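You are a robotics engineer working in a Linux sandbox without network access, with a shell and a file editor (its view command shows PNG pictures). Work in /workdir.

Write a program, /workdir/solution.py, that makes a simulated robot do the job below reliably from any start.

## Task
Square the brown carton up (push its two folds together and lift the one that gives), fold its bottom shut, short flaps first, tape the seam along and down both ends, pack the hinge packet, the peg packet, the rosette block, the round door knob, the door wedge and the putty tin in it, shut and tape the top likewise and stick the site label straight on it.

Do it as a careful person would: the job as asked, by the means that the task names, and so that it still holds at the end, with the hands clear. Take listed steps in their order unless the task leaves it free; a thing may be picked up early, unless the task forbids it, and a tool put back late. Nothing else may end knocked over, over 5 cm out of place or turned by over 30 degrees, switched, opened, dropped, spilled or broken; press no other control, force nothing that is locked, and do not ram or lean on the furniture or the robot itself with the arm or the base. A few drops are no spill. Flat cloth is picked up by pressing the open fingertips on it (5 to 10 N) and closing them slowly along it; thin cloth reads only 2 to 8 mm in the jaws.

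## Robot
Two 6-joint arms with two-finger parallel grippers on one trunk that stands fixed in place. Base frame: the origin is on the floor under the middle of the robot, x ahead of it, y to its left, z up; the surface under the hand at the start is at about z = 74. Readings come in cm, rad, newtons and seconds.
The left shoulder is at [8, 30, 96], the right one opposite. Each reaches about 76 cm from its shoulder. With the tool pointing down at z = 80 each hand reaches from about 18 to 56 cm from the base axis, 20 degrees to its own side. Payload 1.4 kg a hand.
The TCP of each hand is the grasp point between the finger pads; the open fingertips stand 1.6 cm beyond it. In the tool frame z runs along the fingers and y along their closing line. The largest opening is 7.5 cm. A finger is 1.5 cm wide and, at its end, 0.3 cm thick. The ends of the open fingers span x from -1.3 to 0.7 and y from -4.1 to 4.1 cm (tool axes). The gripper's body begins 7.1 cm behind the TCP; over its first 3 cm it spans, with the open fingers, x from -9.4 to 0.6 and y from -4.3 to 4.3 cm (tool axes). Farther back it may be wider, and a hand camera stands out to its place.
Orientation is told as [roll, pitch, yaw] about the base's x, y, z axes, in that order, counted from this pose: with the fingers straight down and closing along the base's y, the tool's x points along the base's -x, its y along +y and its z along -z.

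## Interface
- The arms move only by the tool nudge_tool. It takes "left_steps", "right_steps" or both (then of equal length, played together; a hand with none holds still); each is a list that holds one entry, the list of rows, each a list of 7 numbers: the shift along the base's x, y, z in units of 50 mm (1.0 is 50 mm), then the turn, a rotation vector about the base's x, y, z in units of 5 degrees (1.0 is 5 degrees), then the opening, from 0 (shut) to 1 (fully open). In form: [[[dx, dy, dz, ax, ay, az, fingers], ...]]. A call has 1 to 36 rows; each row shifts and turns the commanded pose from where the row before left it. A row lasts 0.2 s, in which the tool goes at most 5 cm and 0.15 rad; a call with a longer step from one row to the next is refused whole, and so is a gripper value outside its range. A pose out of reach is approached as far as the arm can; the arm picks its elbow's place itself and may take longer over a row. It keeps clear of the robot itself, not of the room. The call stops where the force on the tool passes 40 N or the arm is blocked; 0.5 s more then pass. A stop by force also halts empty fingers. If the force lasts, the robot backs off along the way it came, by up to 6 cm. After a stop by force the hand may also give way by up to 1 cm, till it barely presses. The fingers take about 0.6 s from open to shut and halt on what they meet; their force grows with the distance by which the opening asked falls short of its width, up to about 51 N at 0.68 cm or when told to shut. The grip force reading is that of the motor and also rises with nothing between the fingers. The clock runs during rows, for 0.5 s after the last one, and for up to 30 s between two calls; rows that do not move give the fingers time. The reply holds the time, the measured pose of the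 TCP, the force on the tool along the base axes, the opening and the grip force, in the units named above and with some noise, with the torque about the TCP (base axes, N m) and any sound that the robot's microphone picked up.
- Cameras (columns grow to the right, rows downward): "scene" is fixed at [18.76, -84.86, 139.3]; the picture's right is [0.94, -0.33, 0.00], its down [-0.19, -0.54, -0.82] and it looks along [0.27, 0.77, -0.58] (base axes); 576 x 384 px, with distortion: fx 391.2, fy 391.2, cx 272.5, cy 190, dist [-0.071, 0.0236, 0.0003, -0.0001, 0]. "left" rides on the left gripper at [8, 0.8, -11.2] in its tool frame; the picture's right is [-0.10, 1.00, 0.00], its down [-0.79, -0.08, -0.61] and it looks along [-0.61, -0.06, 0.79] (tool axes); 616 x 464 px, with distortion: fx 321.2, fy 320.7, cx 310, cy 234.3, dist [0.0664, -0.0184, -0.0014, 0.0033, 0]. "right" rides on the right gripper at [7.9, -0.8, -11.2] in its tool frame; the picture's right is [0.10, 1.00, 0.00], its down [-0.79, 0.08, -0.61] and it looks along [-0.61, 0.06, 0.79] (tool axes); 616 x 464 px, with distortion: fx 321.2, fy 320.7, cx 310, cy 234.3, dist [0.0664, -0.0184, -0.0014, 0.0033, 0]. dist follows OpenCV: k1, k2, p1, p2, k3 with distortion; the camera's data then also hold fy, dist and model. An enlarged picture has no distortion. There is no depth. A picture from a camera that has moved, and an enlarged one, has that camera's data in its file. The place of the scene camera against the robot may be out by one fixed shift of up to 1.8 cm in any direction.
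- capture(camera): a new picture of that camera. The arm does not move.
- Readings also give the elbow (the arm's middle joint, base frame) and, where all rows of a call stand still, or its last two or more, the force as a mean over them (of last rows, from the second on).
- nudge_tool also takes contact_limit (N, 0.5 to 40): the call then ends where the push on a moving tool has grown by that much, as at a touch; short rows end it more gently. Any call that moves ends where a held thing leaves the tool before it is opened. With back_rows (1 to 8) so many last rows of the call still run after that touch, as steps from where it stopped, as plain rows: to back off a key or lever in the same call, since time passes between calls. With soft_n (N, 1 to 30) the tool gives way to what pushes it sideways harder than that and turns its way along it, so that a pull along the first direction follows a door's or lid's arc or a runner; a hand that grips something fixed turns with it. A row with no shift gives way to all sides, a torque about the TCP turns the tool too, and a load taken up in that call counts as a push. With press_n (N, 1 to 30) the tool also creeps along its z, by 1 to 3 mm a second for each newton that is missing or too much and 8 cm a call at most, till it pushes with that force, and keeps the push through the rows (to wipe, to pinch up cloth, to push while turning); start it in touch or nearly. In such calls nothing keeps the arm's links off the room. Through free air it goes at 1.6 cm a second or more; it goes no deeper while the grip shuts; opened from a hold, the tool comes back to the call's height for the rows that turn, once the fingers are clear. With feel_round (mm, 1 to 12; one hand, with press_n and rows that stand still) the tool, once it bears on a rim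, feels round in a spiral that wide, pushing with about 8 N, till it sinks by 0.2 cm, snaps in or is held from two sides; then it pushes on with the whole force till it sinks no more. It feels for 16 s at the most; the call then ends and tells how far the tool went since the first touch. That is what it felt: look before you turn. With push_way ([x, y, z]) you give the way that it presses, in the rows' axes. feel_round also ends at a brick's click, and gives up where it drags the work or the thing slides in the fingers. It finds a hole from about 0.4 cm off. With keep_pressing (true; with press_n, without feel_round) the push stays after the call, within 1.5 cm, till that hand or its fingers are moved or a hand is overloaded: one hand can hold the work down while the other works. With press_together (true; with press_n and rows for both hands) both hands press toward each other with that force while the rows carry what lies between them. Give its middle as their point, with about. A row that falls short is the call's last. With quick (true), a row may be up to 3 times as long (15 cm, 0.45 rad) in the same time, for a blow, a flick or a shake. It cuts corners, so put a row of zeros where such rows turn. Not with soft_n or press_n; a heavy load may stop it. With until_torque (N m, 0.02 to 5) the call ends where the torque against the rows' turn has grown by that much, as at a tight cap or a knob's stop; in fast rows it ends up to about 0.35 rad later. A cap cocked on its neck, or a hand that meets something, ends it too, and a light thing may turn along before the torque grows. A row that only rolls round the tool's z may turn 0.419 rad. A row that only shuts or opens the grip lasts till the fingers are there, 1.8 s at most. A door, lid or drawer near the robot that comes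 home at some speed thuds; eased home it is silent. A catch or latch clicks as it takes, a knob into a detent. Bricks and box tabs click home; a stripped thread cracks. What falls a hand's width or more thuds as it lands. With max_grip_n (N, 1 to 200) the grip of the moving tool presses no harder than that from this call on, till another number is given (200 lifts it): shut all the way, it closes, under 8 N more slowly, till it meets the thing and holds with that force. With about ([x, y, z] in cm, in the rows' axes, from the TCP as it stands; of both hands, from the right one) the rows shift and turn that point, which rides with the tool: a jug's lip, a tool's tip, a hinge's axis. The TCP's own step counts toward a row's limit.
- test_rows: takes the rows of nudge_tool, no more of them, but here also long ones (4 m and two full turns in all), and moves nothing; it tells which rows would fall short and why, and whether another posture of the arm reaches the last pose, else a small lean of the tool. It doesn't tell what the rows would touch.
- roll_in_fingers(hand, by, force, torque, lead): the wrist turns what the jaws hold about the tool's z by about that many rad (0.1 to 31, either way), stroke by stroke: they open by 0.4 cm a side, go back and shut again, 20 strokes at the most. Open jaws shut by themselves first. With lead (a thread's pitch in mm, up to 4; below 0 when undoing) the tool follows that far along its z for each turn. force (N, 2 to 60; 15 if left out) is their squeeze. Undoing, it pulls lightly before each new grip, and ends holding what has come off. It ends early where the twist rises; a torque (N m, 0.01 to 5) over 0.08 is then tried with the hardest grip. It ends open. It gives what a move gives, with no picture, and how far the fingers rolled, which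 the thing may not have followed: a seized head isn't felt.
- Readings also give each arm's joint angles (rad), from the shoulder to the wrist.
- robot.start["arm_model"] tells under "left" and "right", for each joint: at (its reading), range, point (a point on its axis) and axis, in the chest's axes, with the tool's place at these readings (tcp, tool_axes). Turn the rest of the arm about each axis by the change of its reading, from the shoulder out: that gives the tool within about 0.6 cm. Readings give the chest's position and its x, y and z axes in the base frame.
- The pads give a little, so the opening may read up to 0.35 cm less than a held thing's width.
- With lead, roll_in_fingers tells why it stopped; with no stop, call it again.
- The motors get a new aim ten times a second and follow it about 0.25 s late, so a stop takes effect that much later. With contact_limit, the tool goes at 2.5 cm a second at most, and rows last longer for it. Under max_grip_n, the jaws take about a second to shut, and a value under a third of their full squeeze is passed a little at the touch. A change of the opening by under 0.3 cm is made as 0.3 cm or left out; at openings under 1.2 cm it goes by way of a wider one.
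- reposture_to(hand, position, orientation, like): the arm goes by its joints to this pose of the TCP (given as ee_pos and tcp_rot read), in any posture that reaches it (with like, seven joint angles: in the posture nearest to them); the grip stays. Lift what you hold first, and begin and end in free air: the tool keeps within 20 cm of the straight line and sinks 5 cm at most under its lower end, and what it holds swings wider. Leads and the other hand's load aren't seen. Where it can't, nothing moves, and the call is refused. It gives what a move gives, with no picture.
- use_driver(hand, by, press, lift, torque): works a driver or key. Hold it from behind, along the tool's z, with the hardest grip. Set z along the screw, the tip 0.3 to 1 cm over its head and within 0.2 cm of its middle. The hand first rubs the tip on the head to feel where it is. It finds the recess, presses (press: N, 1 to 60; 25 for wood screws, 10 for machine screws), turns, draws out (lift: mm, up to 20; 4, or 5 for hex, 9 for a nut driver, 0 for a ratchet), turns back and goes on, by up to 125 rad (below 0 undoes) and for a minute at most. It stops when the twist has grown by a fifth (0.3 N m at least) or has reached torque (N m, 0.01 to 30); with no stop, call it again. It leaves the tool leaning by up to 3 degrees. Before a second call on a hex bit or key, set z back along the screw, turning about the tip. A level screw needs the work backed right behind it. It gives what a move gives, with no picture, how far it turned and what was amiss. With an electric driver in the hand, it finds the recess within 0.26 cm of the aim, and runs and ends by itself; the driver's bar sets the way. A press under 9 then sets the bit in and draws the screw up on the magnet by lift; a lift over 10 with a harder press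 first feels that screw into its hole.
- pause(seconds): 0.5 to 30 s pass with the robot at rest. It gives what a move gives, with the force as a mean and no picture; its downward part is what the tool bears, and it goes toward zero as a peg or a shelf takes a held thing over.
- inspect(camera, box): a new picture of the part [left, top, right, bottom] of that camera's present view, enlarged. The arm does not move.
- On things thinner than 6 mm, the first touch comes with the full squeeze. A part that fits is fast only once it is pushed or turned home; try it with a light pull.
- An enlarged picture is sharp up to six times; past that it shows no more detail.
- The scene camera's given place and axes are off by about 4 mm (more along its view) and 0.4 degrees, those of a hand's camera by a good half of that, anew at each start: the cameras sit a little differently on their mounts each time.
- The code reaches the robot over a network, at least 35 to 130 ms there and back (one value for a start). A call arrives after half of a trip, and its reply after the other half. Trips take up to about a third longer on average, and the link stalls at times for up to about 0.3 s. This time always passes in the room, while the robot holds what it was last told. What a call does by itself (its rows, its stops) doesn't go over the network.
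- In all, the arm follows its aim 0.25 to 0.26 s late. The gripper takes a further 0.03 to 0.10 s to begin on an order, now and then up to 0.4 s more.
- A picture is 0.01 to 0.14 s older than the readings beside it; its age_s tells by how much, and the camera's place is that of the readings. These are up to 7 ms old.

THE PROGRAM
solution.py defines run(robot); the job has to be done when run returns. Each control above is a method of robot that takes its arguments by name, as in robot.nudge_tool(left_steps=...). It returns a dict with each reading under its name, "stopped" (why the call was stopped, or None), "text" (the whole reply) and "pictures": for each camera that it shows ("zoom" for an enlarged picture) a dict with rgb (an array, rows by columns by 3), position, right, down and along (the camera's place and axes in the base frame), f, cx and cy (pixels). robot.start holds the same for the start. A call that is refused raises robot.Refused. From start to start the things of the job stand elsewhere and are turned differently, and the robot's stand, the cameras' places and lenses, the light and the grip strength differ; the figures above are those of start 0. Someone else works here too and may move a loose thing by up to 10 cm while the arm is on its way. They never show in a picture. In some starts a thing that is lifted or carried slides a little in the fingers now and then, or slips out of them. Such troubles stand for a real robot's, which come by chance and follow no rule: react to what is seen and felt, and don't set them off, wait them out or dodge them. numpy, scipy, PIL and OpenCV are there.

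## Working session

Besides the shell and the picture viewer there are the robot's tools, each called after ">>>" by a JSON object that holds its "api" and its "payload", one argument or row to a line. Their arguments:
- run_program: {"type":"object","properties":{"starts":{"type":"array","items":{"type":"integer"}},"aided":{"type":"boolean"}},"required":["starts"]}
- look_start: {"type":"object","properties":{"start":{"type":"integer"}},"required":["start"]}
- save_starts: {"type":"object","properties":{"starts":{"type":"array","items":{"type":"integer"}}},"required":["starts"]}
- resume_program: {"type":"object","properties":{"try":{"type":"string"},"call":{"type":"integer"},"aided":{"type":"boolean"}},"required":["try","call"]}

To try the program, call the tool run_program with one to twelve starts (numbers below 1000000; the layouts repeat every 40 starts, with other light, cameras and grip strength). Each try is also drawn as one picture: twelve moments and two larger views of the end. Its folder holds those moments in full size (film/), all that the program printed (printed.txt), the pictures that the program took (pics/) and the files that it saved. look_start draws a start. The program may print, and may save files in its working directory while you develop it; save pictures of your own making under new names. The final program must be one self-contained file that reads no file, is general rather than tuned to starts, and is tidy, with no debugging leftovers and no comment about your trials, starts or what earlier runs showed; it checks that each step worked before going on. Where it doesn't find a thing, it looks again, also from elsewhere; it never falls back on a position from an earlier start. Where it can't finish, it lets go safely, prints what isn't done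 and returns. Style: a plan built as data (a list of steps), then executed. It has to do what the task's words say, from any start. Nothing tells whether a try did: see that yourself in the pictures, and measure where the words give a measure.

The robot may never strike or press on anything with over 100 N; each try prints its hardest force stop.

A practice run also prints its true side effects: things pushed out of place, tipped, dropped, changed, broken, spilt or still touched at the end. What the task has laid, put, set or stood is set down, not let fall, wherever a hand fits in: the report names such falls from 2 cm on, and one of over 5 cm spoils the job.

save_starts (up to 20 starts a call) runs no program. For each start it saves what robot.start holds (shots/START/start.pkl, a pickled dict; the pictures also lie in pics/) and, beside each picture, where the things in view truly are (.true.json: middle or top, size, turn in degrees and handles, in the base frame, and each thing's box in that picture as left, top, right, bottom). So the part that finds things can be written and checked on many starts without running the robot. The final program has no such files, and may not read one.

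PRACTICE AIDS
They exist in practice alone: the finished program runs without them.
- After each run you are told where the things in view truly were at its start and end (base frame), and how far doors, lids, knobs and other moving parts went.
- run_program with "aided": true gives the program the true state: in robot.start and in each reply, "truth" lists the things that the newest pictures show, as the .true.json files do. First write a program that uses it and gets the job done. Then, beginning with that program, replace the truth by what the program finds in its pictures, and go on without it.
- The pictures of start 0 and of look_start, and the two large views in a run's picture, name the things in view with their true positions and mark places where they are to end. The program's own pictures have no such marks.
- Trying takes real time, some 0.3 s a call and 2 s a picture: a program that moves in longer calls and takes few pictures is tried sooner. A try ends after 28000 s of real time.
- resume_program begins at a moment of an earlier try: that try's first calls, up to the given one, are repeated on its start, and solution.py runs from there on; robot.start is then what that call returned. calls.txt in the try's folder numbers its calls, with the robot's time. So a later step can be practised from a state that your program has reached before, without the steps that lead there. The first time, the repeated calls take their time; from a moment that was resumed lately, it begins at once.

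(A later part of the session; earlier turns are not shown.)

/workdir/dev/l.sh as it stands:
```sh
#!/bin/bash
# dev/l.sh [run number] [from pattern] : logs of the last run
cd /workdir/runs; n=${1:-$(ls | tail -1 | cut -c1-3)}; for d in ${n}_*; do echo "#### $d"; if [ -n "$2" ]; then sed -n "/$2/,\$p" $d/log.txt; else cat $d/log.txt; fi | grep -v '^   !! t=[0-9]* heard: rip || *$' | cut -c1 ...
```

```bash
cd /workdir && cat dev/truth.py | head -80; W=170 dev/l.sh 094 | sed -n '/094_start9/,$p' | sed -n '/== 8 /,/FAILED in 9/p' | head -80
```

```text
# ================================================================ DEV: truth stand-ins
def true_carton(P, like):
    return true_carton_(P.fresh, like) or true_carton_(P.truth, like)
def true_carton_(T, like):
    """Carton from the truth, labelled like the expected one."""
    T = {tuple(n.split()[2:]): t for n, t in T.items() if n.startswith('brown carton') and 'inside' not in n}
    sk = [t['now'] if 'back' not in n else 180 - t['now'] for n, t in T.items() if n[-1:] == ('wall',)]
    skew = (np.mean(sk) if sk else like.skew + 90) - 90
    names = ('left', 'right', 'front', 'back')
    ang = lambda end: [T[(w, end, 'flap')]['now'] if (w, end, 'flap') in T else np.nan for w in names]
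    c = Carton((0, 0), 0, 0, skew, np.nan_to_num(ang('bottom')), np.nan_to_num(ang('top')))
    own = c.own_panels().mean(1)
    keys = [('left', 'wall'), ('right', 'wall'), (), ('back', 'wall')] + [(w, e, 'flap') for e in ('bottom', 'top') for w in names]
    use = [i for i, k in enumerate(keys) if k in T]
    if len(use) < 3: return None
    A, B = own[use], np.array([T[keys[i]]['centre'] for i in use])
    C = Rotation.align_vectors(B - B.mean(0), A - A.mean(0))[0].as_matrix(); m = B.mean(0) - C @ A.mean(0)
    best = None
    for F, order in ((np.eye(3), [0, 1, 2, 3]), (np.diag([-1., -1, 1]), [1, 0, 3, 2]), (np.diag([-1., 1, -1]), [0, 1, 3, 2]), (np.diag([1., -1, -1]), [1, 0, 2, 3])):
        fit = np.trace(like.axes.T @ C @ F)
        if best is None or fit > best[0]: best = (fit, F, order)
    _, F, order = best; C = C @ F; flip = F[2, 2] < 0
    up, lo = [np.array(ang(e))[order] for e in (('top', 'bottom') if flip else ('bottom', 'top'))]
    out = Carton(m, heading(C[:, 1]) - 90, like.pitch, -skew if flip else skew, np.where(np.isnan(up), like.upper, up), np.where(np.isnan(lo), like.lower, lo))
    out.yaw = wrap(out.yaw)
    return out, m[2] - out.centre[2], np.degrees(norm(rotvec(out.axes.T @ C)))
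def tell(c, dz=0, tilt=0):
    return f'xy={c.place[:2].round(1)} yaw={c.yaw:.0f} skew={c.skew:.0f} up={c.upper.round().astype(int)} lo={c.lower.round().astype(int)}' + (f' DZ={dz:.1f} TILT={tilt:.0f}' if abs(dz) > .3 or tilt > 2.5 else '')
def spy(bot, tag, hands=()):
    if DRY: return
    r = true_carton(bot.robot, bot.things['carton']) if bot.robot.truth else None
    note(f'   <{tag}> t={bot.robot.t:.0f}', tell(to_robot(bot, r[0]), *r[1:]) if r else '', 'op', bot.left.opening, bot.right.opening)
    if hands: show(bot, tag, hands)
ALIAS = {'gun': 'blue tape gun', 'feeder': 'site label'}
def true_thing(T, name):
    t = T.get(ALIAS.get(name, name))
    if not t: return None
    p = vec(*t['centre'])
    if name == 'feeder': return Thing(SIZES[name], p + turn(Z, t['yaw'] + 90) @ X, t['yaw'] + 90, name=name)
    return Thing(SIZES[name], p, t['yaw'], t['foot_top_z'][0], name=name)
def to_robot(bot, t):
    tf = bot.known.get('tf', NONE); F = turn(Z, tf[2])
    if isinstance(t, Carton): return t.but(place=F @ t.place + vec(*tf[:2], 0), yaw=t.yaw + tf[2])
    return Thing(t.size, F @ t.centre + vec(*tf[:2], 0), t.yaw + tf[2], t.foot, t.name)
def seen(bot, name, thing, merit, views=()):
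    for v in views: v.expect, v.found, v.name = bot.things[name], thing, name
    s, P = '', bot.robot
    if name == 'carton':
        r = true_carton(P, thing) if P.truth else None
        if not r and 'brown carton' in P.truth and not views:
            c = P.truth['brown carton']; r = Carton(vec(*c['centre']) + 8.5 * turn(Z, c['yaw']) @ X, c['yaw'] + 90, -90, -88), 0, 0
        if r and 'tf' not in bot.known:
            d = wrap(thing.yaw - r[0].yaw); bot.known['tf'] = np.r_[(thing.place - turn(Z, d) @ r[0].place)[:2], d]; note('tf', bot.known['tf'], 'edges', np.round(bot.known['edges']))
        if r:
            t = to_robot(bot, r[0]); s = f' | err {(thing.place - t.place)[:2].round(1)} {wrap(thing.yaw - t.yaw):.0f} sk {thing.skew - t.skew:.0f} fl {(thing.upper - t.upper).round().astype(int)} lo {t.lower.round().astype(int)}' + (f' DZ={r[1]:.1f} TILT={r[2]:.0f}' if abs(r[1]) > .3 or r[2] > 2.5 else '')
        return note(f'   seen {tell(thing).split(" lo=")[0]} m={merit:.2f}{getattr(merit, "parts", "")}{s}')
    t = true_thing(P.truth, name)
    if t:
        t = to_robot(bot, t); e = thing.centre - t.centre; a = wrap(thing.yaw - t.yaw, TURNS.get(name, 360) or 1e-3); s = f' | err {e[:2].round(1)} {a:.0f}'
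        if not views and norm(e) < 1 and abs(a) < 5 and merit > 0.03: return
    elif not views and merit > 0.03: return
    note(f'   seen {name} {thing.centre[:2].round(1)} {thing.yaw:.0f} m={merit:.2f}{getattr(merit, "parts", "")}{s}')
def spy_gun(bot, tag):
    if DRY or 'blue tape gun' not in bot.robot.truth: return
    g = bot.robot.truth['blue tape gun']; tf = bot.known['tf']; M = lambda p: turn(Z, tf[2]) @ vec(*p) + vec(*tf[:2], 0); c = M(g['centre']); fresh = '' if 'blue tape gun' in bot.robot.fresh else 'STALE'
    if 'gun' in bot.things: return note(f'   <{tag}>', fresh, 'off', (c - bot.things['gun'].centre).round(1), 'yaw', wrap(g['yaw'] + tf[2] - bot.things['gun'].yaw), 'tilt', g['tilt'])
    p, R = bot.right.pose(); shift, axes = bot.known['gun in hand']; G = R @ axes; o = p + R @ shift
    d = M(g['handles'][0]) - c; r = np.cross(unit(G @ vec(-9.3, -1.74, 0)), unit(d)); true = c + spin(r) @ G @ ROLLER
    t = true_carton(bot.robot, bot.things['carton']); box = to_robot(bot, t[0]); top = level(box.centre, bot.things['carton'].centre[2]) + (WALL + CARD) * Z
    note(f'   <{tag}> t={bot.robot.t:.0f}', fresh, 'centre err', (G.T @ (c - o)).round(1), 'rot', np.degrees(G.T @ r).round(), *(('roller', (box.axes.T @ (true - top)).round(1), 'P', bot.right.felt().round(), tell(to_robot(bot, t[0]), *t[1:])) if G[2, 0] < -.7 else ()))
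def spy_item(bot, name, tag, want):
    P = bot.robot
    if DRY or name not in P.truth: return
    t = to_robot(bot, true_thing(P.truth, name)); F = want.axes if TURNS[name] else np.eye(3)
    note(f'   <{tag}> t={P.t:.0f}', name[:5], '' if name in P.fresh else 'STALE', 'err', ((t.centre - want.centre) @ np.eye(3))[:2].round(1), 'dz', t.foot - want.foot, 'yaw', round(wrap(t.yaw - want.yaw, TURNS[name] or 1e-3)), 'tilt', P.truth[name].get('tilt'), 'op', bot.left.opening)
def spy_label(bot, tag, box=None):
    if DRY: return
    P = bot.robot
== 8 fold_short_flaps t=237.2 call=114 cpu=3
   <pinch> t=247 xy=[42.4 -1.2] yaw=-1 skew=-2 up=[96 97  0  0] lo=[0 0 0 0] op 0.28 0.28
   <48> t=249 xy=[44.  -4.4] yaw=-1 skew=0 up=[96 97 47 46] lo=[0 0 0 0] op 0.28 0.28
   <near> t=250 xy=[44.1 -4.5] yaw=-2 skew=0 up=[96 97 59 46] lo=[0 0 0 0] op 0.28 0.28
   <trap> t=252 xy=[44.  -4.6] yaw=-1 skew=-2 up=[96 97 61 57] lo=[0 0 0 0] op 0.28 0.28
   <out> t=254 xy=[43.1 -3.2] yaw=2 skew=-2 up=[96 97 68 62] lo=[0 0 0 0] op 1.09 0.28
   <straddle> t=260 xy=[43.1 -3.2] yaw=2 skew=-2 up=[96 97 71 65] lo=[0 0 0 0] op 7.5 0.28
   height [-0.07  8.98  1.55] 0.28
   <right out> t=262 xy=[42.4 -3.8] yaw=0 skew=-2 up=[95 97 80 66] lo=[0 0 0 0] op 7.48 0.92
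   seen xy=[42.1 -4.2] yaw=-1 skew=-2 up=[90 90 90 90] m=0.38[ 0.6   0.94 65.55] | err [-0.4 -0.4] -0 sk 1 fl [-5 -7  0  0] lo [0 0 0 0]
== 9 fold_long_flaps t=266.6 call=129 cpu=2
   seen gun [ 40.1 -42.9] 68 m=0.20[ 0.42  0.81 69.98] | err [-0.1 -0.2] 2
   seen gun [ 40.2 -42.8] 67 m=0.02[ 0.25  0.7  40.56] | err [ 0.1 -0.2] 1
   <taken> t=284  centre err [ 0.1 -0.  -0. ] rot [-0.  0. -1.]
== 12 fetch_gun t=285.6 call=140 cpu=2
   sight 0.8 -0.3 0.4
   <sight> t=292  centre err [ 0.1 -0.4  0.6] rot [-0.  1. -0.] roller [ -0.7 -15.6   2.4] P [-2. -0.  2.] xy=[42.5 -3.8] yaw=-0 skew=-2 up=[95 97 90 90] lo=[0 0 0 0]
[  0.3  -15.67   2.45]
   <roll> t=296  centre err [ 0.5 -0.2  0.3] rot [-0.  2. -0.] roller [ -0.1 -14.9  -7. ] P [-1. -0.  1.] xy=[42.5 -3.8] yaw=-0 skew=-2 up=[95 97 90 90] lo=[0 0 0 0]
[  0.33 -14.76  -6.58]
   !! t=299 stopped in row 8 (right hand): the arm was blocked; the commanded pose is now the measured one || stopped in row 8 (right hand): the arm was blocked; the comm
FAILED in 13 lay_tape t=299 call=148 Trouble('a move was stopped')  | require:33 < move:314 < go:353 < roll:1755 < start_tape:1761 < lay_tape:1781
[fail] t=299 l p=[43.6  4.4 94.3] dp=[ 0.6 -0.2 -0.1] dR=[-1.  0.  1.] P=[ -0.1  -1.  -19.4] op=5.4 q=[ 26  27  84  48  54 -56] lag=[0 6 5 5 8 0]
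[fail] t=299 r p=[ 41.8 -23.7 104.5] dp=[0. 0. 0.] dR=[0. 0. 0.] P=[ 1.3  1.  -5.3] op=2.18 q=[ 17 -29 154 -34 108   9] lag=[0 0 0 0 0 0]
   <over> t=316  centre err [ 0.6  0.2 -0.2] rot [-0.  2.  0.]
   <laid>  off [0.3 0.5 0. ] yaw -2.15 tilt 0
   seen xy=[43.  -4.5] yaw=0 skew=-2 up=[90 90 53 53] m=0.29[  0.48   0.9  217.16] | err [-0.1  0. ] 0 sk 0 fl [-5 -7 -1  1] lo [0 0 0 0]
== -1 recover t=329.7 call=162 cpu=2
FAILED in 9 fold_long_flaps t=338 call=168 Trouble('a flap is not in the fingers')  | require:33 < pinch:1342 < fold_long_flaps:1467
```

View /workdir/runs/094_start0/film.png

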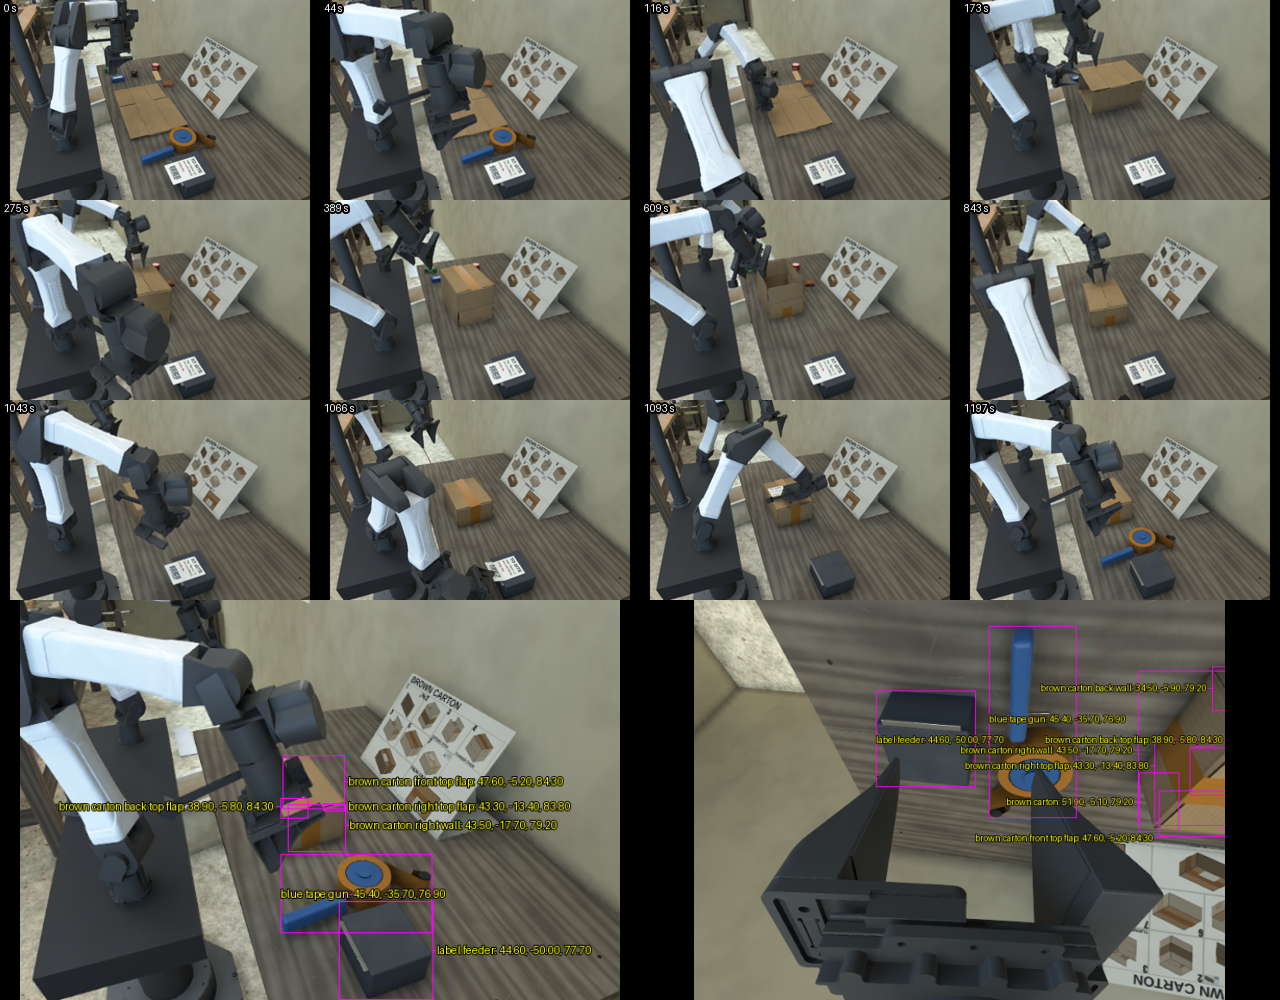

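```bash
cd /workdir && sed -n '144,150p' runs/094_start9/calls.txt | cut -c1-400; ls runs/094_start9; grep -h "blocked" runs/09*/log.txt | cut -c1-200; grep -B12 -A4 "FAILED in 39" runs/094_start8/log.txt | cut -c1-210
```

```text
144 292.4 s capture
145 294.4 s nudge_tool
146 295.3 s nudge_tool
147 296.3 s nudge_tool
148 298.9 s nudge_tool
149 299.0 s capture
150 300.6 s pause
calls.txt
film
film.png
index.pkl
log.txt
pics
printed.txt
solution.py
state.pkl
views.pkl
   !! t=315 stopped in row 8 (right hand): the arm was blocked; the commanded pose is now the measured one || stopped in row 8 (right hand): the arm was blocked; the commanded pose is now the measured
   !! t=1077 stopped in row 7 (right hand): the arm was blocked; the commanded pose is now the measured one || stopped in row 7 (right hand): the arm was blocked; the commanded pose is now the measure
   !! t=896 heard: rip | stopped in row 8 (right hand): the arm was blocked; the commanded pose is now the measured one || stopped in row 8 (right hand): the arm was blocked; the commanded pose is now
   !! t=299 stopped in row 8 (right hand): the arm was blocked; the commanded pose is now the measured one || stopped in row 8 (right hand): the arm was blocked; the commanded pose is now the measured
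== 35 fold_long_flaps t=856.7 call=418 cpu=1
   seen gun [ 30.8 -63.2] 19 m=0.23[ 0.45  0.84 64.04] | err [ 0.3 -0.3] 2
   seen gun [ 30.8 -63.1] 17 m=-0.06[ 0.17  0.73 40.6 ] | err [ 0.3 -0.2] 0
   seen gun [ 31.1 -62.9] 21 m=0.20[ 0.42  0.8  62.3 ] | err [0.7 0. ] 4
   <taken> t=880  centre err [-0.6  0.1  0. ] rot [-0.  0. -1.]
== 38 fetch_gun t=881.4 call=431 cpu=2
   sight 0.74 -0.9 0.1
   <sight> t=889  centre err [-0.4 -0.2  0.9] rot [-1.  3. -0.] roller [  0.3 -15.5   4.4] P [ 0. -0. -0.] xy=[39.2 -4.9] yaw=-6 skew=1 up=[91 90 90 90] lo=[90 90 90 90]
[  0.29 -15.23   3.88]
   <roll> t=893  centre err [ 0.3 -0.1  0.7] rot [-1.  4. -1.] roller [  0.6 -14.9  -6.1] P [ 3.  1. -3.] xy=[39.2 -4.9] yaw=-6 skew=1 up=[91 90 90 90] lo=[90 90 90 90]
[  0.37 -14.75  -5.93]
   !! t=896 heard: rip | stopped in row 8 (right hand): the arm was blocked; the commanded pose is now the measured one || stopped in row 8 (right hand): the arm was blocked; the commanded pose is now the measu
FAILED in 39 lay_tape t=896 call=439 Trouble('a move was stopped')  | require:33 < move:314 < go:353 < roll:1755 < start_tape:1761 < lay_tape:1781
[fail] t=896 l p=[40.3  4.3 85.6] dp=[ 0.3 -0.3 -0.4] dR=[-1.  1.  2.] P=[  0.2  -0.  -18.3] op=5.34 q=[ 28  26 106  24  55 -52] lag=[ 0  6  4  6  8 -1]
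[fail] t=896 r p=[ 37.2 -24.4  96.6] dp=[0. 0. 0.] dR=[0. 0. 0.] P=[ 3.6  1.5 -7.5] op=2.18 q=[ 24 -23 174 -59 119   9] lag=[0 0 0 0 0 0]
   !! t=902 heard: snap || 
   <over> t=914  centre err [ 0.4  0.3 -0.2] rot [-0.  1.  1.]
```

```bash
cd /workdir && grep -A14 "FAILED in 9 fold_long_flaps t=338" runs/094_start9/log.txt | cut -c1-200; echo; grep -B14 -A20 "FAILED in 35" runs/094_start17/log.txt | cut -c1-200; echo;  grep -B12 -A8 "FAILED in 35 fold_long_flaps t=1077" runs/094_start7/log.txt | cut -c1-200; grep -B3 "FAILED in 35 fold_long_flaps t=939" runs/094_start8/log.txt | cut -c1-200
```

```text
FAILED in 9 fold_long_flaps t=338 call=168 Trouble('a flap is not in the fingers')  | require:33 < pinch:1342 < fold_long_flaps:1467
[fail] t=338 l p=[ 43.6   2.9 106.7] dp=[ 5.5 -3.9  8.8] dR=[-12. -10.  14.] P=[ -6.   18.7 -60.1] op=0.0 q=[ 15  15 110 -27  20  21] lag=[ -4  13 -18  81  -9 -65]
[fail] t=338 r p=[ 48.1 -14.3  99.5] dp=[0.7 0.1 1. ] dR=[ 1. -1. -0.] P=[ 4.4  3.1 -3.6] op=0.25 q=[  5   8 116   9  33 -81] lag=[ 1 -1  4 -4  3  1]
   seen xy=[44.7 -4.8] yaw=0 skew=-2 up=[90 90 52 43] m=0.27[  0.45   0.89 182.19] | err [-0.1 -0. ] 0 sk 1 fl [-5 -7 -1  1] lo [0 0 0 0]
== -1 recover t=355.6 call=176 cpu=2
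FAILED in 9 fold_long_flaps t=366 call=182 Trouble('a flap is not in the fingers')  | require:33 < pinch:1342 < fold_long_flaps:1467
[fail] t=366 l p=[ 45.5   3.2 105.9] dp=[ 5.8 -3.2  8. ] dR=[-13.  -9.  15.] P=[ -3.3  15.6 -63.3] op=0.0 q=[ 14  20 108 -32  20  25] lag=[ -4  13 -22  87 -10 -69]
[fail] t=366 r p=[ 49.6 -14.8  98.6] dp=[ 0.4 -0.1  0.2] dR=[ 0. -1. -1.] P=[ 5.5  3.2 -4. ] op=0.28 q=[  5  11 113  11  34 -82] lag=[ 1 -2  4 -5  4  1]
GAVE UP fold the bottom shut and tape its seam Trouble('a flap is not in the fingers')

   <in> t=813 xy=[40.2 -1.5] yaw=-1 skew=2 up=[-1  0  1  1] lo=[90 90 90 90] op 5.72 7.45
== 33 pack_one t=812.8 call=394 cpu=3
   <over> t=852 xy=[40.2 -1.5] yaw=-1 skew=2 up=[154 141   3   0] lo=[90 90 90 90] op 7.51 7.45
   seen xy=[40.1 -1.4] yaw=-2 skew=7 up=[111  95   4   7] m=0.00[  0.22   0.76 204.06] | err [-0.1  0.1] -1 sk 5 fl [17  9  3  6] lo [90 90 90 90]
== 34 fold_short_flaps t=856.5 call=399 cpu=3
   <pinch> t=866 xy=[39.9 -1.6] yaw=-2 skew=2 up=[94 86  0  1] lo=[90 90 90 90] op 0.27 0.27
   <48> t=868 xy=[40.6 -5. ] yaw=-0 skew=1 up=[94 88 46 47] lo=[90 90 90 90] op 0.27 0.27
   <near> t=869 xy=[40.6 -5. ] yaw=-0 skew=1 up=[94 89 59 48] lo=[90 90 90 90] op 0.27 0.27
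   <trap> t=871 xy=[40.6 -5. ] yaw=-0 skew=1 up=[94 89 60 55] lo=[90 90 90 90] op 0.27 0.38
   <out> t=873 xy=[40.7 -5. ] yaw=-1 skew=1 up=[94 89 61 56] lo=[90 90 90 90] op 0.97 0.38
   <straddle> t=879 xy=[40.7 -5.1] yaw=-1 skew=1 up=[94 89 61 56] lo=[90 90 90 90] op 7.51 0.38
   height [0.69 8.74 2.29] 0.38
   <right out> t=881 xy=[39.5 -5.1] yaw=-6 skew=1 up=[94 89 76 65] lo=[90 90 90 90] op 7.48 0.97
   seen xy=[38.9 -5.2] yaw=-6 skew=-2 up=[90 90 90 90] m=0.03[ 0.24  0.89 62.29] | err [-0.6 -0.1] 0 sk -3 fl [-4  0  0  1] lo [90 90 90 90]
FAILED in 35 fold_long_flaps t=886 call=414 Trouble('the long flaps are not shut')  | require:33 < fold_long_flaps:1487
[fail] t=886 l p=[40.3  4.9 85.2] dp=[ 0.3  0.4 -0.8] dR=[1. 0. 2.] P=[ -1.1   0.5 -16. ] op=5.4 q=[ 28  26 106  26  56 -54] lag=[0 6 4 7 6 0]
[fail] t=886 r p=[ 26.8 -24.8 103.5] dp=[0.7 0.2 0.5] dR=[ 1. -3.  0.] P=[-0.3  1.  -3. ] op=7.45 q=[  3 -27 115  69  64 -48] lag=[ 1 -1  0  2  2  2]
   seen xy=[39.3 -5.5] yaw=-6 skew=2 up=[90 90 54 54] m=0.29[  0.56   0.8  268.14] | err [-0.1 -0.3] 0 sk 0 fl [-4  2  1  2] lo [90 90 90 90]
== -1 recover t=901.4 call=422 cpu=2
   <pinch> t=911 xy=[39.4 -5.1] yaw=-5 skew=1 up=[94 88 37 38] lo=[90 90 90 90] op 0.27 0.27
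   <48> t=913 xy=[40.9 -4.8] yaw=-0 skew=1 up=[94 88 46 48] lo=[90 90 90 90] op 0.27 0.27
   <near> t=914 xy=[41.  -4.8] yaw=0 skew=1 up=[94 89 59 49] lo=[90 90 90 90] op 0.27 0.27
   <trap> t=916 xy=[41.  -4.8] yaw=-0 skew=1 up=[94 89 60 55] lo=[90 90 90 90] op 0.27 0.43
   <out> t=918 xy=[39.6 -3.3] yaw=2 skew=1 up=[94 89 69 63] lo=[90 90 90 90] op 1.13 0.27
   <straddle> t=924 xy=[39.4 -3.3] yaw=2 skew=1 up=[94 89 74 65] lo=[90 90 90 90] op 7.51 0.3
   height [-0.28  8.91  1.18] 0.3
   <right out> t=926 xy=[39.2 -4.5] yaw=2 skew=1 up=[94 89 81 71] lo=[90 90 90 90] op 7.51 0.84
   seen xy=[38.9 -4.9] yaw=2 skew=2 up=[90 90 90 90] m=0.31[ 0.49  0.89 62.24] | err [-0.3 -0.5] 0 sk 1 fl [-4  0  0  0] lo [90 90 90 90]
== 35 fold_long_flaps t=931.2 call=437 cpu=1
   seen gun [ 44.8 -61.9] 24 m=0.20[ 0.4   0.81 64.67] | err [ 0.2 -0. ] 2
   seen gun [ 45.2 -62.1] 21 m=-0.03[ 0.21  0.68 37.5 ] | err [ 0.6 -0.2] -1
   seen gun [ 45.1 -61.7] 25 m=0.21[ 0.44  0.82 64.86] | err [0.4 0.2] 3
   <taken> t=956  centre err [-0.6  0.3 -0. ] rot [-0.  0. -1.]
== 38 fetch_gun t=958.2 call=451 cpu=2
   sight 0.8 -1.0 -0.4

[down] t=1012 l p=[42.6 -0.2 80.4] dp=[-0.1  0.2  0.1] dR=[0. 0. 0.] P=[0.3 0.1 0.2] op=4.65 q=[ 43  47  78  41  89 -48] lag=[-1  1  1 -1  0 -1]
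   <in> t=1017 round  err [-0.  -0.7] dz -0.5 yaw 0 tilt 4 op 5.75
   <in> t=1017 xy=[39.3  0.2] yaw=-0 skew=2 up=[-1  0  1  1] lo=[90 90 90 90] op 5.75 7.49
== 33 pack_one t=1017.1 call=492 cpu=3
   <over> t=1056 xy=[39.3  0.2] yaw=-0 skew=2 up=[132 141   2   1] lo=[90 90 90 90] op 7.49 7.49
   seen xy=[39.3  0. ] yaw=-0 skew=3 up=[86 93  2  4] m=0.09[  0.3    0.76 186.71] | err [-0.1 -0.1] -0 sk 1 fl [6 7 1 4] lo [90 90 90 90]
== 34 fold_short_flaps t=1061.2 call=497 cpu=2
   <pinch> t=1070 xy=[39.3  0.1] yaw=-1 skew=2 up=[80 86  0  1] lo=[90 90 90 90] op 0.26 0.26
   <48> t=1072 xy=[42.4 -3.5] yaw=-16 skew=0 up=[81 86 20 15] lo=[90 90 90 90] op 0.99 1.38
   <near> t=1073 xy=[42.5 -3.5] yaw=-16 skew=1 up=[82 86 26 14] lo=[90 90 90 90] op 1.2 1.46
   <trap> t=1075 xy=[42.5 -3.5] yaw=-16 skew=1 up=[84 86 30 17] lo=[90 90 90 90] op 0.96 1.87
   !! t=1077 stopped in row 7 (right hand): the arm was blocked; the commanded pose is now the measured one || stopped in row 7 (right hand): the arm was blocked; the commanded pose is now the measure
FAILED in 35 fold_long_flaps t=1077 call=507 Trouble('a move was stopped')  | require:33 < move:314 < fold_long_flaps:1477
[fail] t=1077 l p=[38.5 10.  86.8] dp=[0. 0. 0.] dR=[0. 0. 0.] P=[0. 0. 0.] op=1.04 q=[  8  49  89  70  11 -72] lag=[0 0 0 0 0 0]
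[fail] t=1077 r p=[ 43.  -12.5  87.5] dp=[0. 0. 0.] dR=[0. 0. 0.] P=[0. 0. 0.] op=0.31 q=[ 11  26 154 -70  41 -79] lag=[0 0 0 0 0 0]
   seen xy=[43.4 -0.2] yaw=-17 skew=-0 up=[90 90 49 36] m=0.22[  0.42   0.78 231.73] | err [-0.4 -0.2] -1 sk -0 fl [ 4  4 34  3] lo [90 90 90 90]
== -1 recover t=1096.7 call=515 cpu=2
FAILED in 35 fold_long_flaps t=1097 call=515 Trouble('the left hand cannot reach [52. 15. 97.]')  | require:33 < solve:333 < solve:2366 < move:305 < travel:819 < fold_long_flaps:1465
[fail] t=1097 l p=[ 26.   17.1 103.2] dp=[-0.   0.1  0.1] dR=[-0.  0.  1.] P=[-0.2 -1.6  2.3] op=7.49 q=[ 27 -24 114  61  76 -24] lag=[ 1 -1 -1 -1 -1 -1]
[fail] t=1097 r p=[ 25.3 -23.  102.5] dp=[-0.7 -0.1 -0.6] dR=[1. 1. 1.] P=[-3.4 -2.4  8.5] op=7.46 q=[  9 -28 117  68  66 -42] lag=[ 1  0 -1  1  1  0]
   seen xy=[43.5 -0. ] yaw=-17 skew=-1 up=[90 90 53 35] m=0.25[  0.45   0.77 247.36] | err [-0.3 -0. ] -1 sk -1 fl [ 4  4 39  2] lo [90 90 90 90]
   <laid>  off [ 0.2 -0.3  0. ] yaw 0.06 tilt 0
   seen xy=[39.6 -5.2] yaw=-7 skew=1 up=[90 90 54 52] m=0.24[  0.49   0.73 146.92] | err [0.1 0. ] 0 sk 0 fl [-1  2  1  1] lo [90 90 90 90]
== -1 recover t=929.5 call=453 cpu=2
FAILED in 35 fold_long_flaps t=939 call=459 Trouble('a flap is not in the fingers')  | require:33 < pinch:1342 < fold_long_flaps:1467
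```

```bash
cd /workdir && cat src/h_pack.py src/i_label.py
```

```text
# ---------------------------------------------------------------- packing

# Where each thing goes, across and along the carton, and what it lies on. The short flaps must be able to dip in.
SLOTS = {'hinge packet': (-3.1, 0.8, None), 'peg packet': (3.1, 1.6, None),
         'rosette block': (-2.9, -7.5, None), 'door wedge': (3.3, -7.9, None),
         'round door knob': (3.1, -0.6, 'peg packet'), 'putty tin': (-3.1, -0.8, 'hinge packet')}
BOTTOM_LAYER = [name for name, slot in SLOTS.items() if not slot[2]]
AFTER = {'peg packet': ['door wedge'], 'round door knob': BOTTOM_LAYER, 'putty tin': BOTTOM_LAYER}


def holding(thing, grip, up=0.0, twist=0.0):
    """The tool pose for a grip (turn against the thing, lean, how far short of its middle) on a thing."""
    yaw, lean, short = grip
    F = turn(Z, thing.yaw + yaw + twist)
    R = F @ rpy(0, -lean)
    pads = level(thing.centre, thing.foot + up + 0.5 + 1.0 * cos(lean) + 0.7 * sin(abs(lean))) - short * F @ X
    return pads - 0.6 * R[:, 2], R


def grips(thing):
    """All grips across a thing, those nearest to its middle first."""
    period, spare = min(TURNS[thing.name], 180) or 15, (thing.size[0] / 2 - 1.3) * bool(TURNS[thing.name])
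    found = []
    for yaw in range(0, 360, period):
        heavy = 1.4 * cos(yaw) * (thing.name == 'door wedge')
        found += [(abs(short - heavy) + abs(lean - 20) / 15, (yaw, lean, short)) for lean in range(0, 51, 5)
                  for short in np.arange(-4, 5) * 0.65 if abs(short) <= spare and abs(short - heavy) < 2.7]
    return [grip for _, grip in sorted(found)]


def free_grip(bot, thing, grip, twist=0.0, spare=0.5):
    """Whether the open hand can come down on a thing, with room to spare."""
    blocks = blocks_of(bot, thing.name)
    poses = [holding(thing, grip, up, twist) for up in (0, 6)]
    return reach('left', poses) > spare / 8 and all(clearance(bot, 'left', pose, 7.5, blocks) > spare for pose in poses)


def way_in(box, name, grip):
    """The poses by which the hand lowers a thing into its slot, leaning a little away from the nearer wall.

    A slot at the end wall is reached by sliding the thing up to it.
    """
    across, along, under = SLOTS[name]
    foot = TABLE + 2 * CARD + (ITEMS[under][2] if under else 0)
    slot = Thing(ITEMS[name], box.place + box.axes @ vec(across, along, 0), box.yaw - 90 - grip[0], foot, name)
    p, R = holding(slot, grip)
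    rise, tilt, way = TABLE + 21 - foot, -9 if across > 0 else 6, []
    spare = max(0, 1.6 - along - LONG + slot.size[0] / 2)
    for up in (*line(rise, 2.8, 7), *[0.4] * bool(spare), 0):
        inward, tilted = (np.interp(up, [2, 9, rise], values) for values in ([0, across - 1.5, across - 1], [tilt, -10, -22]))
        way.append((p + box.axes @ vec(-inward, spare * bool(up), up), turn(box.axes[:, 1], tilted) @ R))
    return way, slot


def walls_of(box):
    u, v = line(0, 1, 24)[:, None, None], line(0, 1, 11)[:, None]
    return balls(np.vstack([(a + (b - a) * u + (d - a) * v).reshape(-1, 3) for a, b, _, d in box.panels()[:8]]), CARD / 2)


def packing_grips(box, thing):
    """The grips with which the hand fits into the open carton, down to the thing's slot."""
    walls = walls_of(box)

    @cache
    def room_for(lean, short):
        way = way_in(box, thing.name, (0, lean, short))[0]
        hands = [body('left', joints('left', *pose)[0], thing.size[1] + 0.9) for pose in way]
        return min(20 * reach('left', way), *(gap(hand, walls) for hand in hands)) if hands[-1][36, 1] < box.place[1] + LONG else -9

    enough = min(0.45, max(room_for(*grip[1:]) for grip in grips(thing)) - 0.2)
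    return [grip for grip in grips(thing) if room_for(*grip[1:]) > enough]


def require_hold(bot, name):
    require(abs(bot.left.opening - ITEMS[name][1] + 0.15) < 0.6, f'the {name} is not in the fingers')


def take(bot, name, grip, twist=0.0):
    """Grips a thing with the left hand and lifts it."""
    def plan():
        thing = bot.things[name]
        require(free_grip(bot, thing, grip, twist, 0.05), f'the {name} cannot be taken as it lies now')
        return dict(left=(*holding(thing, grip, 6, twist), 1)), thing

    _, thing = approach(bot, name, plan)
    bot.known['target'] = name
    bot.go('left', holding(thing, grip, 3, twist), settle=2)
    bot.go('left', holding(thing, grip, 0, twist), step=1, settle=1)
    show(bot, 'low', ['left'])
    bot.go('left', (None, None, 0), rest=4)
    spy_item(bot, name, 'shut', thing)
    require_hold(bot, name)
    p, R = holding(thing, grip)
    ends = [(thing.centre + thing.axes @ X * end * (thing.size[0] - thing.size[1]) / 2 - p) @ R for end in (-1, 1)]
    bot.left.hold(name, balls(ends, thing.size[1] / 2))
    bot.known['taken'] = grip, thing.varied([0, 0, twist])
    del bot.things[name]
    bot.go('left', holding(thing, grip, 6, twist), step=2)


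def release(bot, name):
    bot.left.hold(None)
    bot.go('left', (None, None, (ITEMS[name][1] + 0.9) / 7.5), rest=3)


def set_down(bot, grip, place):
    travel(bot, left=(*holding(place, grip, 6), 0))
    bot.go('left', holding(place, grip, 2), settle=2)
    bot.go('left', holding(place, grip, 0.1), step=0.6, rest=1)
    spy_item(bot, place.name, 'down', place)
    release(bot, place.name)
    bot.things[place.name] = place
    bot.go('left', holding(place, grip, 6))


def set_by(bot, name, grip, twist):
    """Moves a thing to the nearest place that is out of the way and from which it can be packed."""
    thing, (front, _, left) = bot.things[name], bot.known['edges']
    box = Carton(bot.known['work place'], 0, lower=[90] * 4) if lying(bot) else bot.things['carton']
    wanted, blocks = packing_grips(box, thing), blocks_of(bot, name) + [work_room(bot)]
    places = [Thing(thing.size, vec(6, 30, 0) + turn(Z, bearing) @ X * radius, bearing + angle - grip[0], name=name)
              for radius in range(24, 50, 2) for bearing in range(-10, 61, 5) for angle in (0, 30, -30)]
    places = [place for place in places if place.centre[0] > front + 5 and place.centre[1] < left - 7
              and norm(place.centre - thing.centre) > 2]
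    places.sort(key=lambda place: norm(place.centre - thing.centre) - 10 * min(7.5, room(balls([place.centre], 0), blocks)))
    for place in places:
        if free_grip(bot, place, grip, spare=1.0) and any(free_grip(bot, place, later, spare=1.1) for later in wanted[:12]):
            break
    else:
        raise Trouble(f'there is no room to set the {name} by')
    note('set by', name, grip, twist, place.centre, place.yaw)
    take(bot, name, grip, twist)
    set_down(bot, grip, place)


def work_room(bot):
    return Thing((34, 40, 20), bot.known['work place'])


def put_in(bot, name, grip):
    """Takes a thing and sets it down in its slot."""
    def plan():
        way = way_in(bot.things['carton'], name, grip)[0]
        return dict(left=(*way[0], 0), right=(*bot.right.aim, 1)), way

    note('put in', name, grip)
    take(bot, name, grip)
    _, way = approach(bot, 'carton', plan)
    bot.go('left', *way[:7], step=2, settle=2)
    spy_item(bot, name, 'above', way_in(bot.things['carton'], name, grip)[1])
    bot.go('left', *way[7:], step=0.6, rest=1)
    spy_item(bot, name, 'down', way_in(bot.things['carton'], name, grip)[1]); show(bot, 'down', ['left'])
    release(bot, name)
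    bot.go('left', (way[-1][0] + 2.5 * Z,), *way[5::-1], step=2)
    spy_item(bot, name, 'in', way_in(bot.things['carton'], name, grip)[1]); spy(bot, 'in')


def any_grip(bot, thing):
    """A grip and a twist against it with which the thing can be taken at all, if there is one."""
    return next(((grip, twist) for twist in (0, 15, -15, 25, -25) for grip in grips(thing) if free_grip(bot, thing, grip, twist)), None)


def drag(bot, name):
    """Draws a thing that is too far off for a grip toward the arm, with two fingertips pressed on its top."""
    def plan():
        thing, blocks = bot.things[name], blocks_of(bot, name)
        bearing = heading(thing.centre - vec(6, 30, 0))
        top = thing.centre + 0.6 * turn(Z, bearing) @ X - 1.4 * thing.axes[:, 0] * (name == 'door wedge')
        top[2] = TABLE + min(thing.size[2], 2.2) + 0.8 * (thing.size[2] > 3)
        R = first_in_reach('left', [rpy(0, -lean, bearing) for lean in range(20, 75, 5)], lambda R: [(tip(top + up * Z, R), R) for up in (0, 5)])
        shift = max((-10 * turn(Z, bearing + aside) @ X for aside in (0, 20, -20, 40, -40, 60, -60)),
                    key=lambda shift: min(6.5, room(balls(thing.centre + line(0.3 * shift, shift, 6), 0), blocks)))
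        return dict(left=(tip(top + 5 * Z, R), R, 1)), tip(top, R), shift

    _, p, shift = approach(bot, name, plan)
    bot.known['target'] = name
    bot.go('left', (p + 2 * Z, None, 0.25), settle=1)
    bot.go('left', (p,), (p, None, None, -4 * Z), (p + shift,), step=0.8, rest=1)
    bot.go('left', (None, None, None, NONE), (p + shift + 5 * Z,), step=1.5)
    bot.things[name] = bot.things[name].varied([*shift[:2], 0])
    find(bot, name, hands=['left'])


def bring_nearer(bot, things):
    """Makes one of the things easier to take: sets it by, or drags the nearest one where none can be gripped."""
    for thing in things:
        grip = any_grip(bot, thing)
        if grip:
            return set_by(bot, thing.name, *grip)
    drag(bot, things[0].name)


def clear_work_place(bot):
    """Sets by what lies where the carton is to be made up."""
    for name in [*ITEMS] * 2:
        if work_room(bot).distance(bot.things[name].centre) < 0:
            bring_nearer(bot, [bot.things[name]])


def pack_one(bot):
    """Packs the nearest thing whose turn it is. Where none can be taken as it lies, one is first brought nearer."""
    for _ in range(8):
        waiting = [bot.things[name] for name in ITEMS if name in bot.things]
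        due = [thing for thing in waiting if not any(name in bot.things for name in AFTER.get(thing.name, ()))]
        due.sort(key=lambda thing: norm(thing.centre - vec(6, 30, TABLE)))
        for thing in due:
            for grip in packing_grips(bot.things['carton'], thing):
                if free_grip(bot, thing, grip):
                    return put_in(bot, thing.name, grip)
        bring_nearer(bot, due)
    raise Trouble('the things cannot be brought within reach')


# ---------------------------------------------------------------- the label

class Label:
    """The label, running from one end along a heading; it slopes down by an angle, and by its curl more at the far end."""

    def __init__(self, end, yaw, slope=0.0, curl=0.0):
        self.end, self.yaw, self.slope, self.curl = end, yaw, slope, curl
        angles = slope + curl * vec(0, 0.55, 0.85, 1)[:, None]
        self.spine = end + np.cumsum([NONE, *(2.85 * (cos(angles) * (turn(Z, yaw) @ X) - sin(angles) * Z))], 0)
        self.centre = self.spine[2]

    def varied(self, change):
        end = self.end + vec(*change[:2], 0) + change[4] / 10 * unit(self.spine[1] - self.end)
        return Label(end, self.yaw + change[2], self.slope + change[3], self.curl)

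    def shape(self):
        left, right = (self.spine + side * turn(Z, self.yaw) @ Y for side in (3.8, -3.8))
        rim = np.vstack([left, right[::-1]])
        return np.stack([left[:-1], left[1:], right[1:], right[:-1]], 1), np.stack([rim, np.roll(rim, -1, 0)], 1), np.array(['white'] * 4)


def label_grip(yaw, tilt, aside):
    """Tool axes for holding the end of a label that runs along a heading, with that end bent up by the tilt."""
    F = turn(Z, yaw) @ turn(Y, tilt)
    return frame(F @ vec(cos(aside), sin(aside), 0), F @ Z)


def lower_tip(p, R, opening):
    """The waypoint with the tip of the lower finger at p."""
    return tip(p + opening / 2 * R[:, 1], R), R, opening / 7.5


def held_label(tips, yaw, tilt):
    return Label(tips - 1.8 * turn(Z, yaw) @ turn(Y, tilt) @ X, yaw, tilt, 18)


def take_label(bot):
    """Slips a finger under the end of the label that stands out from the feeder, pinches it and peels the label off."""
    def stages(tilt, aside):
        feeder = bot.things['feeder']
        ahead, R = feeder.axes[:, 0], label_grip(feeder.yaw, tilt, aside)
        end = level(feeder.centre - 6.7 * ahead, TABLE + 7.5)
        below = (1.5 * sin(tilt) + 0.5 * cos(tilt)) * Z
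        offsets = -1.5 * ahead - below, 1.5 * cos(tilt) * ahead - below, 1.5 * ahead + 0.2 * Z
        return [lower_tip(end + offset, R, 2.6 / cos(tilt)) for offset in offsets]

    def merit(grip):
        return min(1.0, *(clearance(bot, 'right', (p, R), 7.5 * opening, blocks_of(bot, 'feeder')) for p, R, opening in stages(*grip)))

    feeder = find(bot, 'feeder', hands=['right'])
    tilt, aside = max([(tilt, aside) for tilt in range(25, 70, 5) for aside in (0, 15)], key=merit)
    way, ahead = stages(tilt, aside), feeder.axes[:, 0]
    p, R, opening = way[-1]
    travel(bot, right=(way[0][0] + 4 * Z, R, opening))
    bot.known['target'] = 'feeder'
    bot.go('right', way[0], step=1.5, settle=2)
    spy_label(bot, 'before')
    bot.go('right', *way[1:], step=0.5, rest=1)
    spy_label(bot, 'under')
    bot.go('right', *[(p - 3.75 * opening * share * R[:, 1], R, opening * (1 - share)) for share in (0.25, 0.5, 0.75, 1)], rest=3)
    spy_label(bot, 'pinched')
    p = bot.right.aim[0]
    bot.go('right', (p + 3.6 * ahead + 7.7 * Z,), (p + 3.6 * ahead + 14 * Z,), step=0.8)
    spy_label(bot, 'off')
    rim = held_label(p + 1.6 * R[:, 2], feeder.yaw, tilt).shape()[1][:, 0]
    bot.right.hold('label', balls((rim - p) @ R, 1.5))
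    bot.known['label grip'] = aside


def sight_label(bot, expected, spread):
    """Fits the label and the carton to the same pictures, from the left end; returns both."""
    views = []
    for slope, distance in ((48, 32), (58, 30), (40, 36)):
        travel(bot, left=(*eyeing(expected.centre, expected.yaw - 180, slope, distance), 1))
        views.append(bot.look('left'))
        label, merit = fit(expected, views, spread)
        box, shown = fit(bot.things['carton'], views, [1, 1, 3], [label])
        note('   label', merit, merit.parts, (label.end - expected.end).round(1), label.yaw - expected.yaw, label.slope - expected.slope, '| box', shown, shown.parts, box.place - bot.things['carton'].place, box.yaw - bot.things['carton'].yaw)
        if merit > 0:
            return label, box if shown > 0 else bot.things['carton']
    raise Trouble('the label is not where it should be')


def over_label(label, distance, opening, up, push=0.0):
    """The waypoint with the left fingertips over a flat label, so far from its right end."""
    along = turn(Z, label.yaw) @ X
    R = end_on(along, 25)
    return tip(label.end + distance * along + up * Z, R), R, opening / 7.5, -push * Z


def dab(bot, label, distances, opening):
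    """Presses the label down spot by spot: fingertips do not slide on it."""
    travel(bot, left=over_label(label, distances[0], opening, 3)[:3])
    bot.go('left', *[over_label(label, distance, opening, up, push) for distance in distances
                     for up, push in ((1.4, 0), (0, 0), (0, 10), (0, 10), (0, 0), (1.4, 0))], step=1.4)


def label_place(box):
    return Label(box.centre + (WALL + CARD) * Z - box.axes @ vec(3.9, 5.7, 0), box.yaw + 90)


def lay_label(bot):
    """Lays the label on the near half of the top, free end first. The left fingers hold it while the right ones
    draw off its glue."""
    goal = label_place(find(bot, 'carton', hands=['left']))
    R, label = label_grip(goal.yaw, 35, bot.known['label grip']), held_label(NONE, goal.yaw, 35)
    travel(bot, right=(tip(goal.spine[-1] - label.spine[-1] + 2.8 * Z, R), R, 0))
    bot.go('right', bot.right.aim, settle=2)
    tips = bot.right.tips()
    label, box = sight_label(bot, held_label(tips, goal.yaw, 35), [1, 0.3, 5, 4, 10])
    spy_label(bot, 'hover')
    goal = label_place(box)
    F, along = turn(Z, goal.yaw - label.yaw), box.axes[:, 1]
    R, start = F @ R, goal.spine[-1] + F @ (tips - label.spine[-1])
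    bot.go('right', (tip(start + 1.8 * Z, R), R), settle=2)
    spy_label(bot, 'over')
    foot = level(start, goal.end[2]) + (goal.spine[-1] - start) @ along * along
    angles = line(np.degrees(np.arcsin(unit(start - foot)[2])), 4, 6)
    way = [foot + norm(start - foot) * (sin(angle) * Z - cos(angle) * along) for angle in angles]
    bot.go('right', *[(tip(p, R),) for p in way], step=0.5, rest=1)
    spy_label(bot, 'laid')
    dab(bot, goal, (10.2, 8.5, 6.8, 5), 5.5)
    bot.go('left', over_label(goal, 5, 5.5, 0), over_label(goal, 5, 5.5, 0, 12), step=1)
    bot.right.hold(None)
    bot.known['label'] = goal
    bot.go('right', lower_tip(way[-1], R, 1.4), rest=3)
    bot.go('right', lower_tip(way[-1] - 5 * along, R, 1.4), step=0.5)
    spy_label(bot, 'drawn')
    bot.move([over_label(goal, 5, 5.5, 0), over_label(goal, 5, 5.5, 3)], [lower_tip(way[-1] - 9 * along + 6 * Z, R, 1.4)], step=1.5)


def press_label(bot):
    """Presses the whole label down, then looks whether it lies flat and straight on the top."""
    label, _ = sight_label(bot, bot.known['label'], [1.5, 1.5, 5])
    dab(bot, label, (10.7, 3.5, 2.1, 0.7), 5.5)
    dab(bot, label, line(0.7, 10.7, 7), 1.8)
    spy_label(bot, 'done')
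    label, box = sight_label(bot, label, [1, 1, 4])
    require(abs(wrap(label.yaw - box.yaw - 90)) < 6, 'the label is not straight', Doubt)
    require(box.block().distance(label.shape()[1][:, 0]).max() < 0.3, 'the label is not wholly on the carton', Doubt)
```

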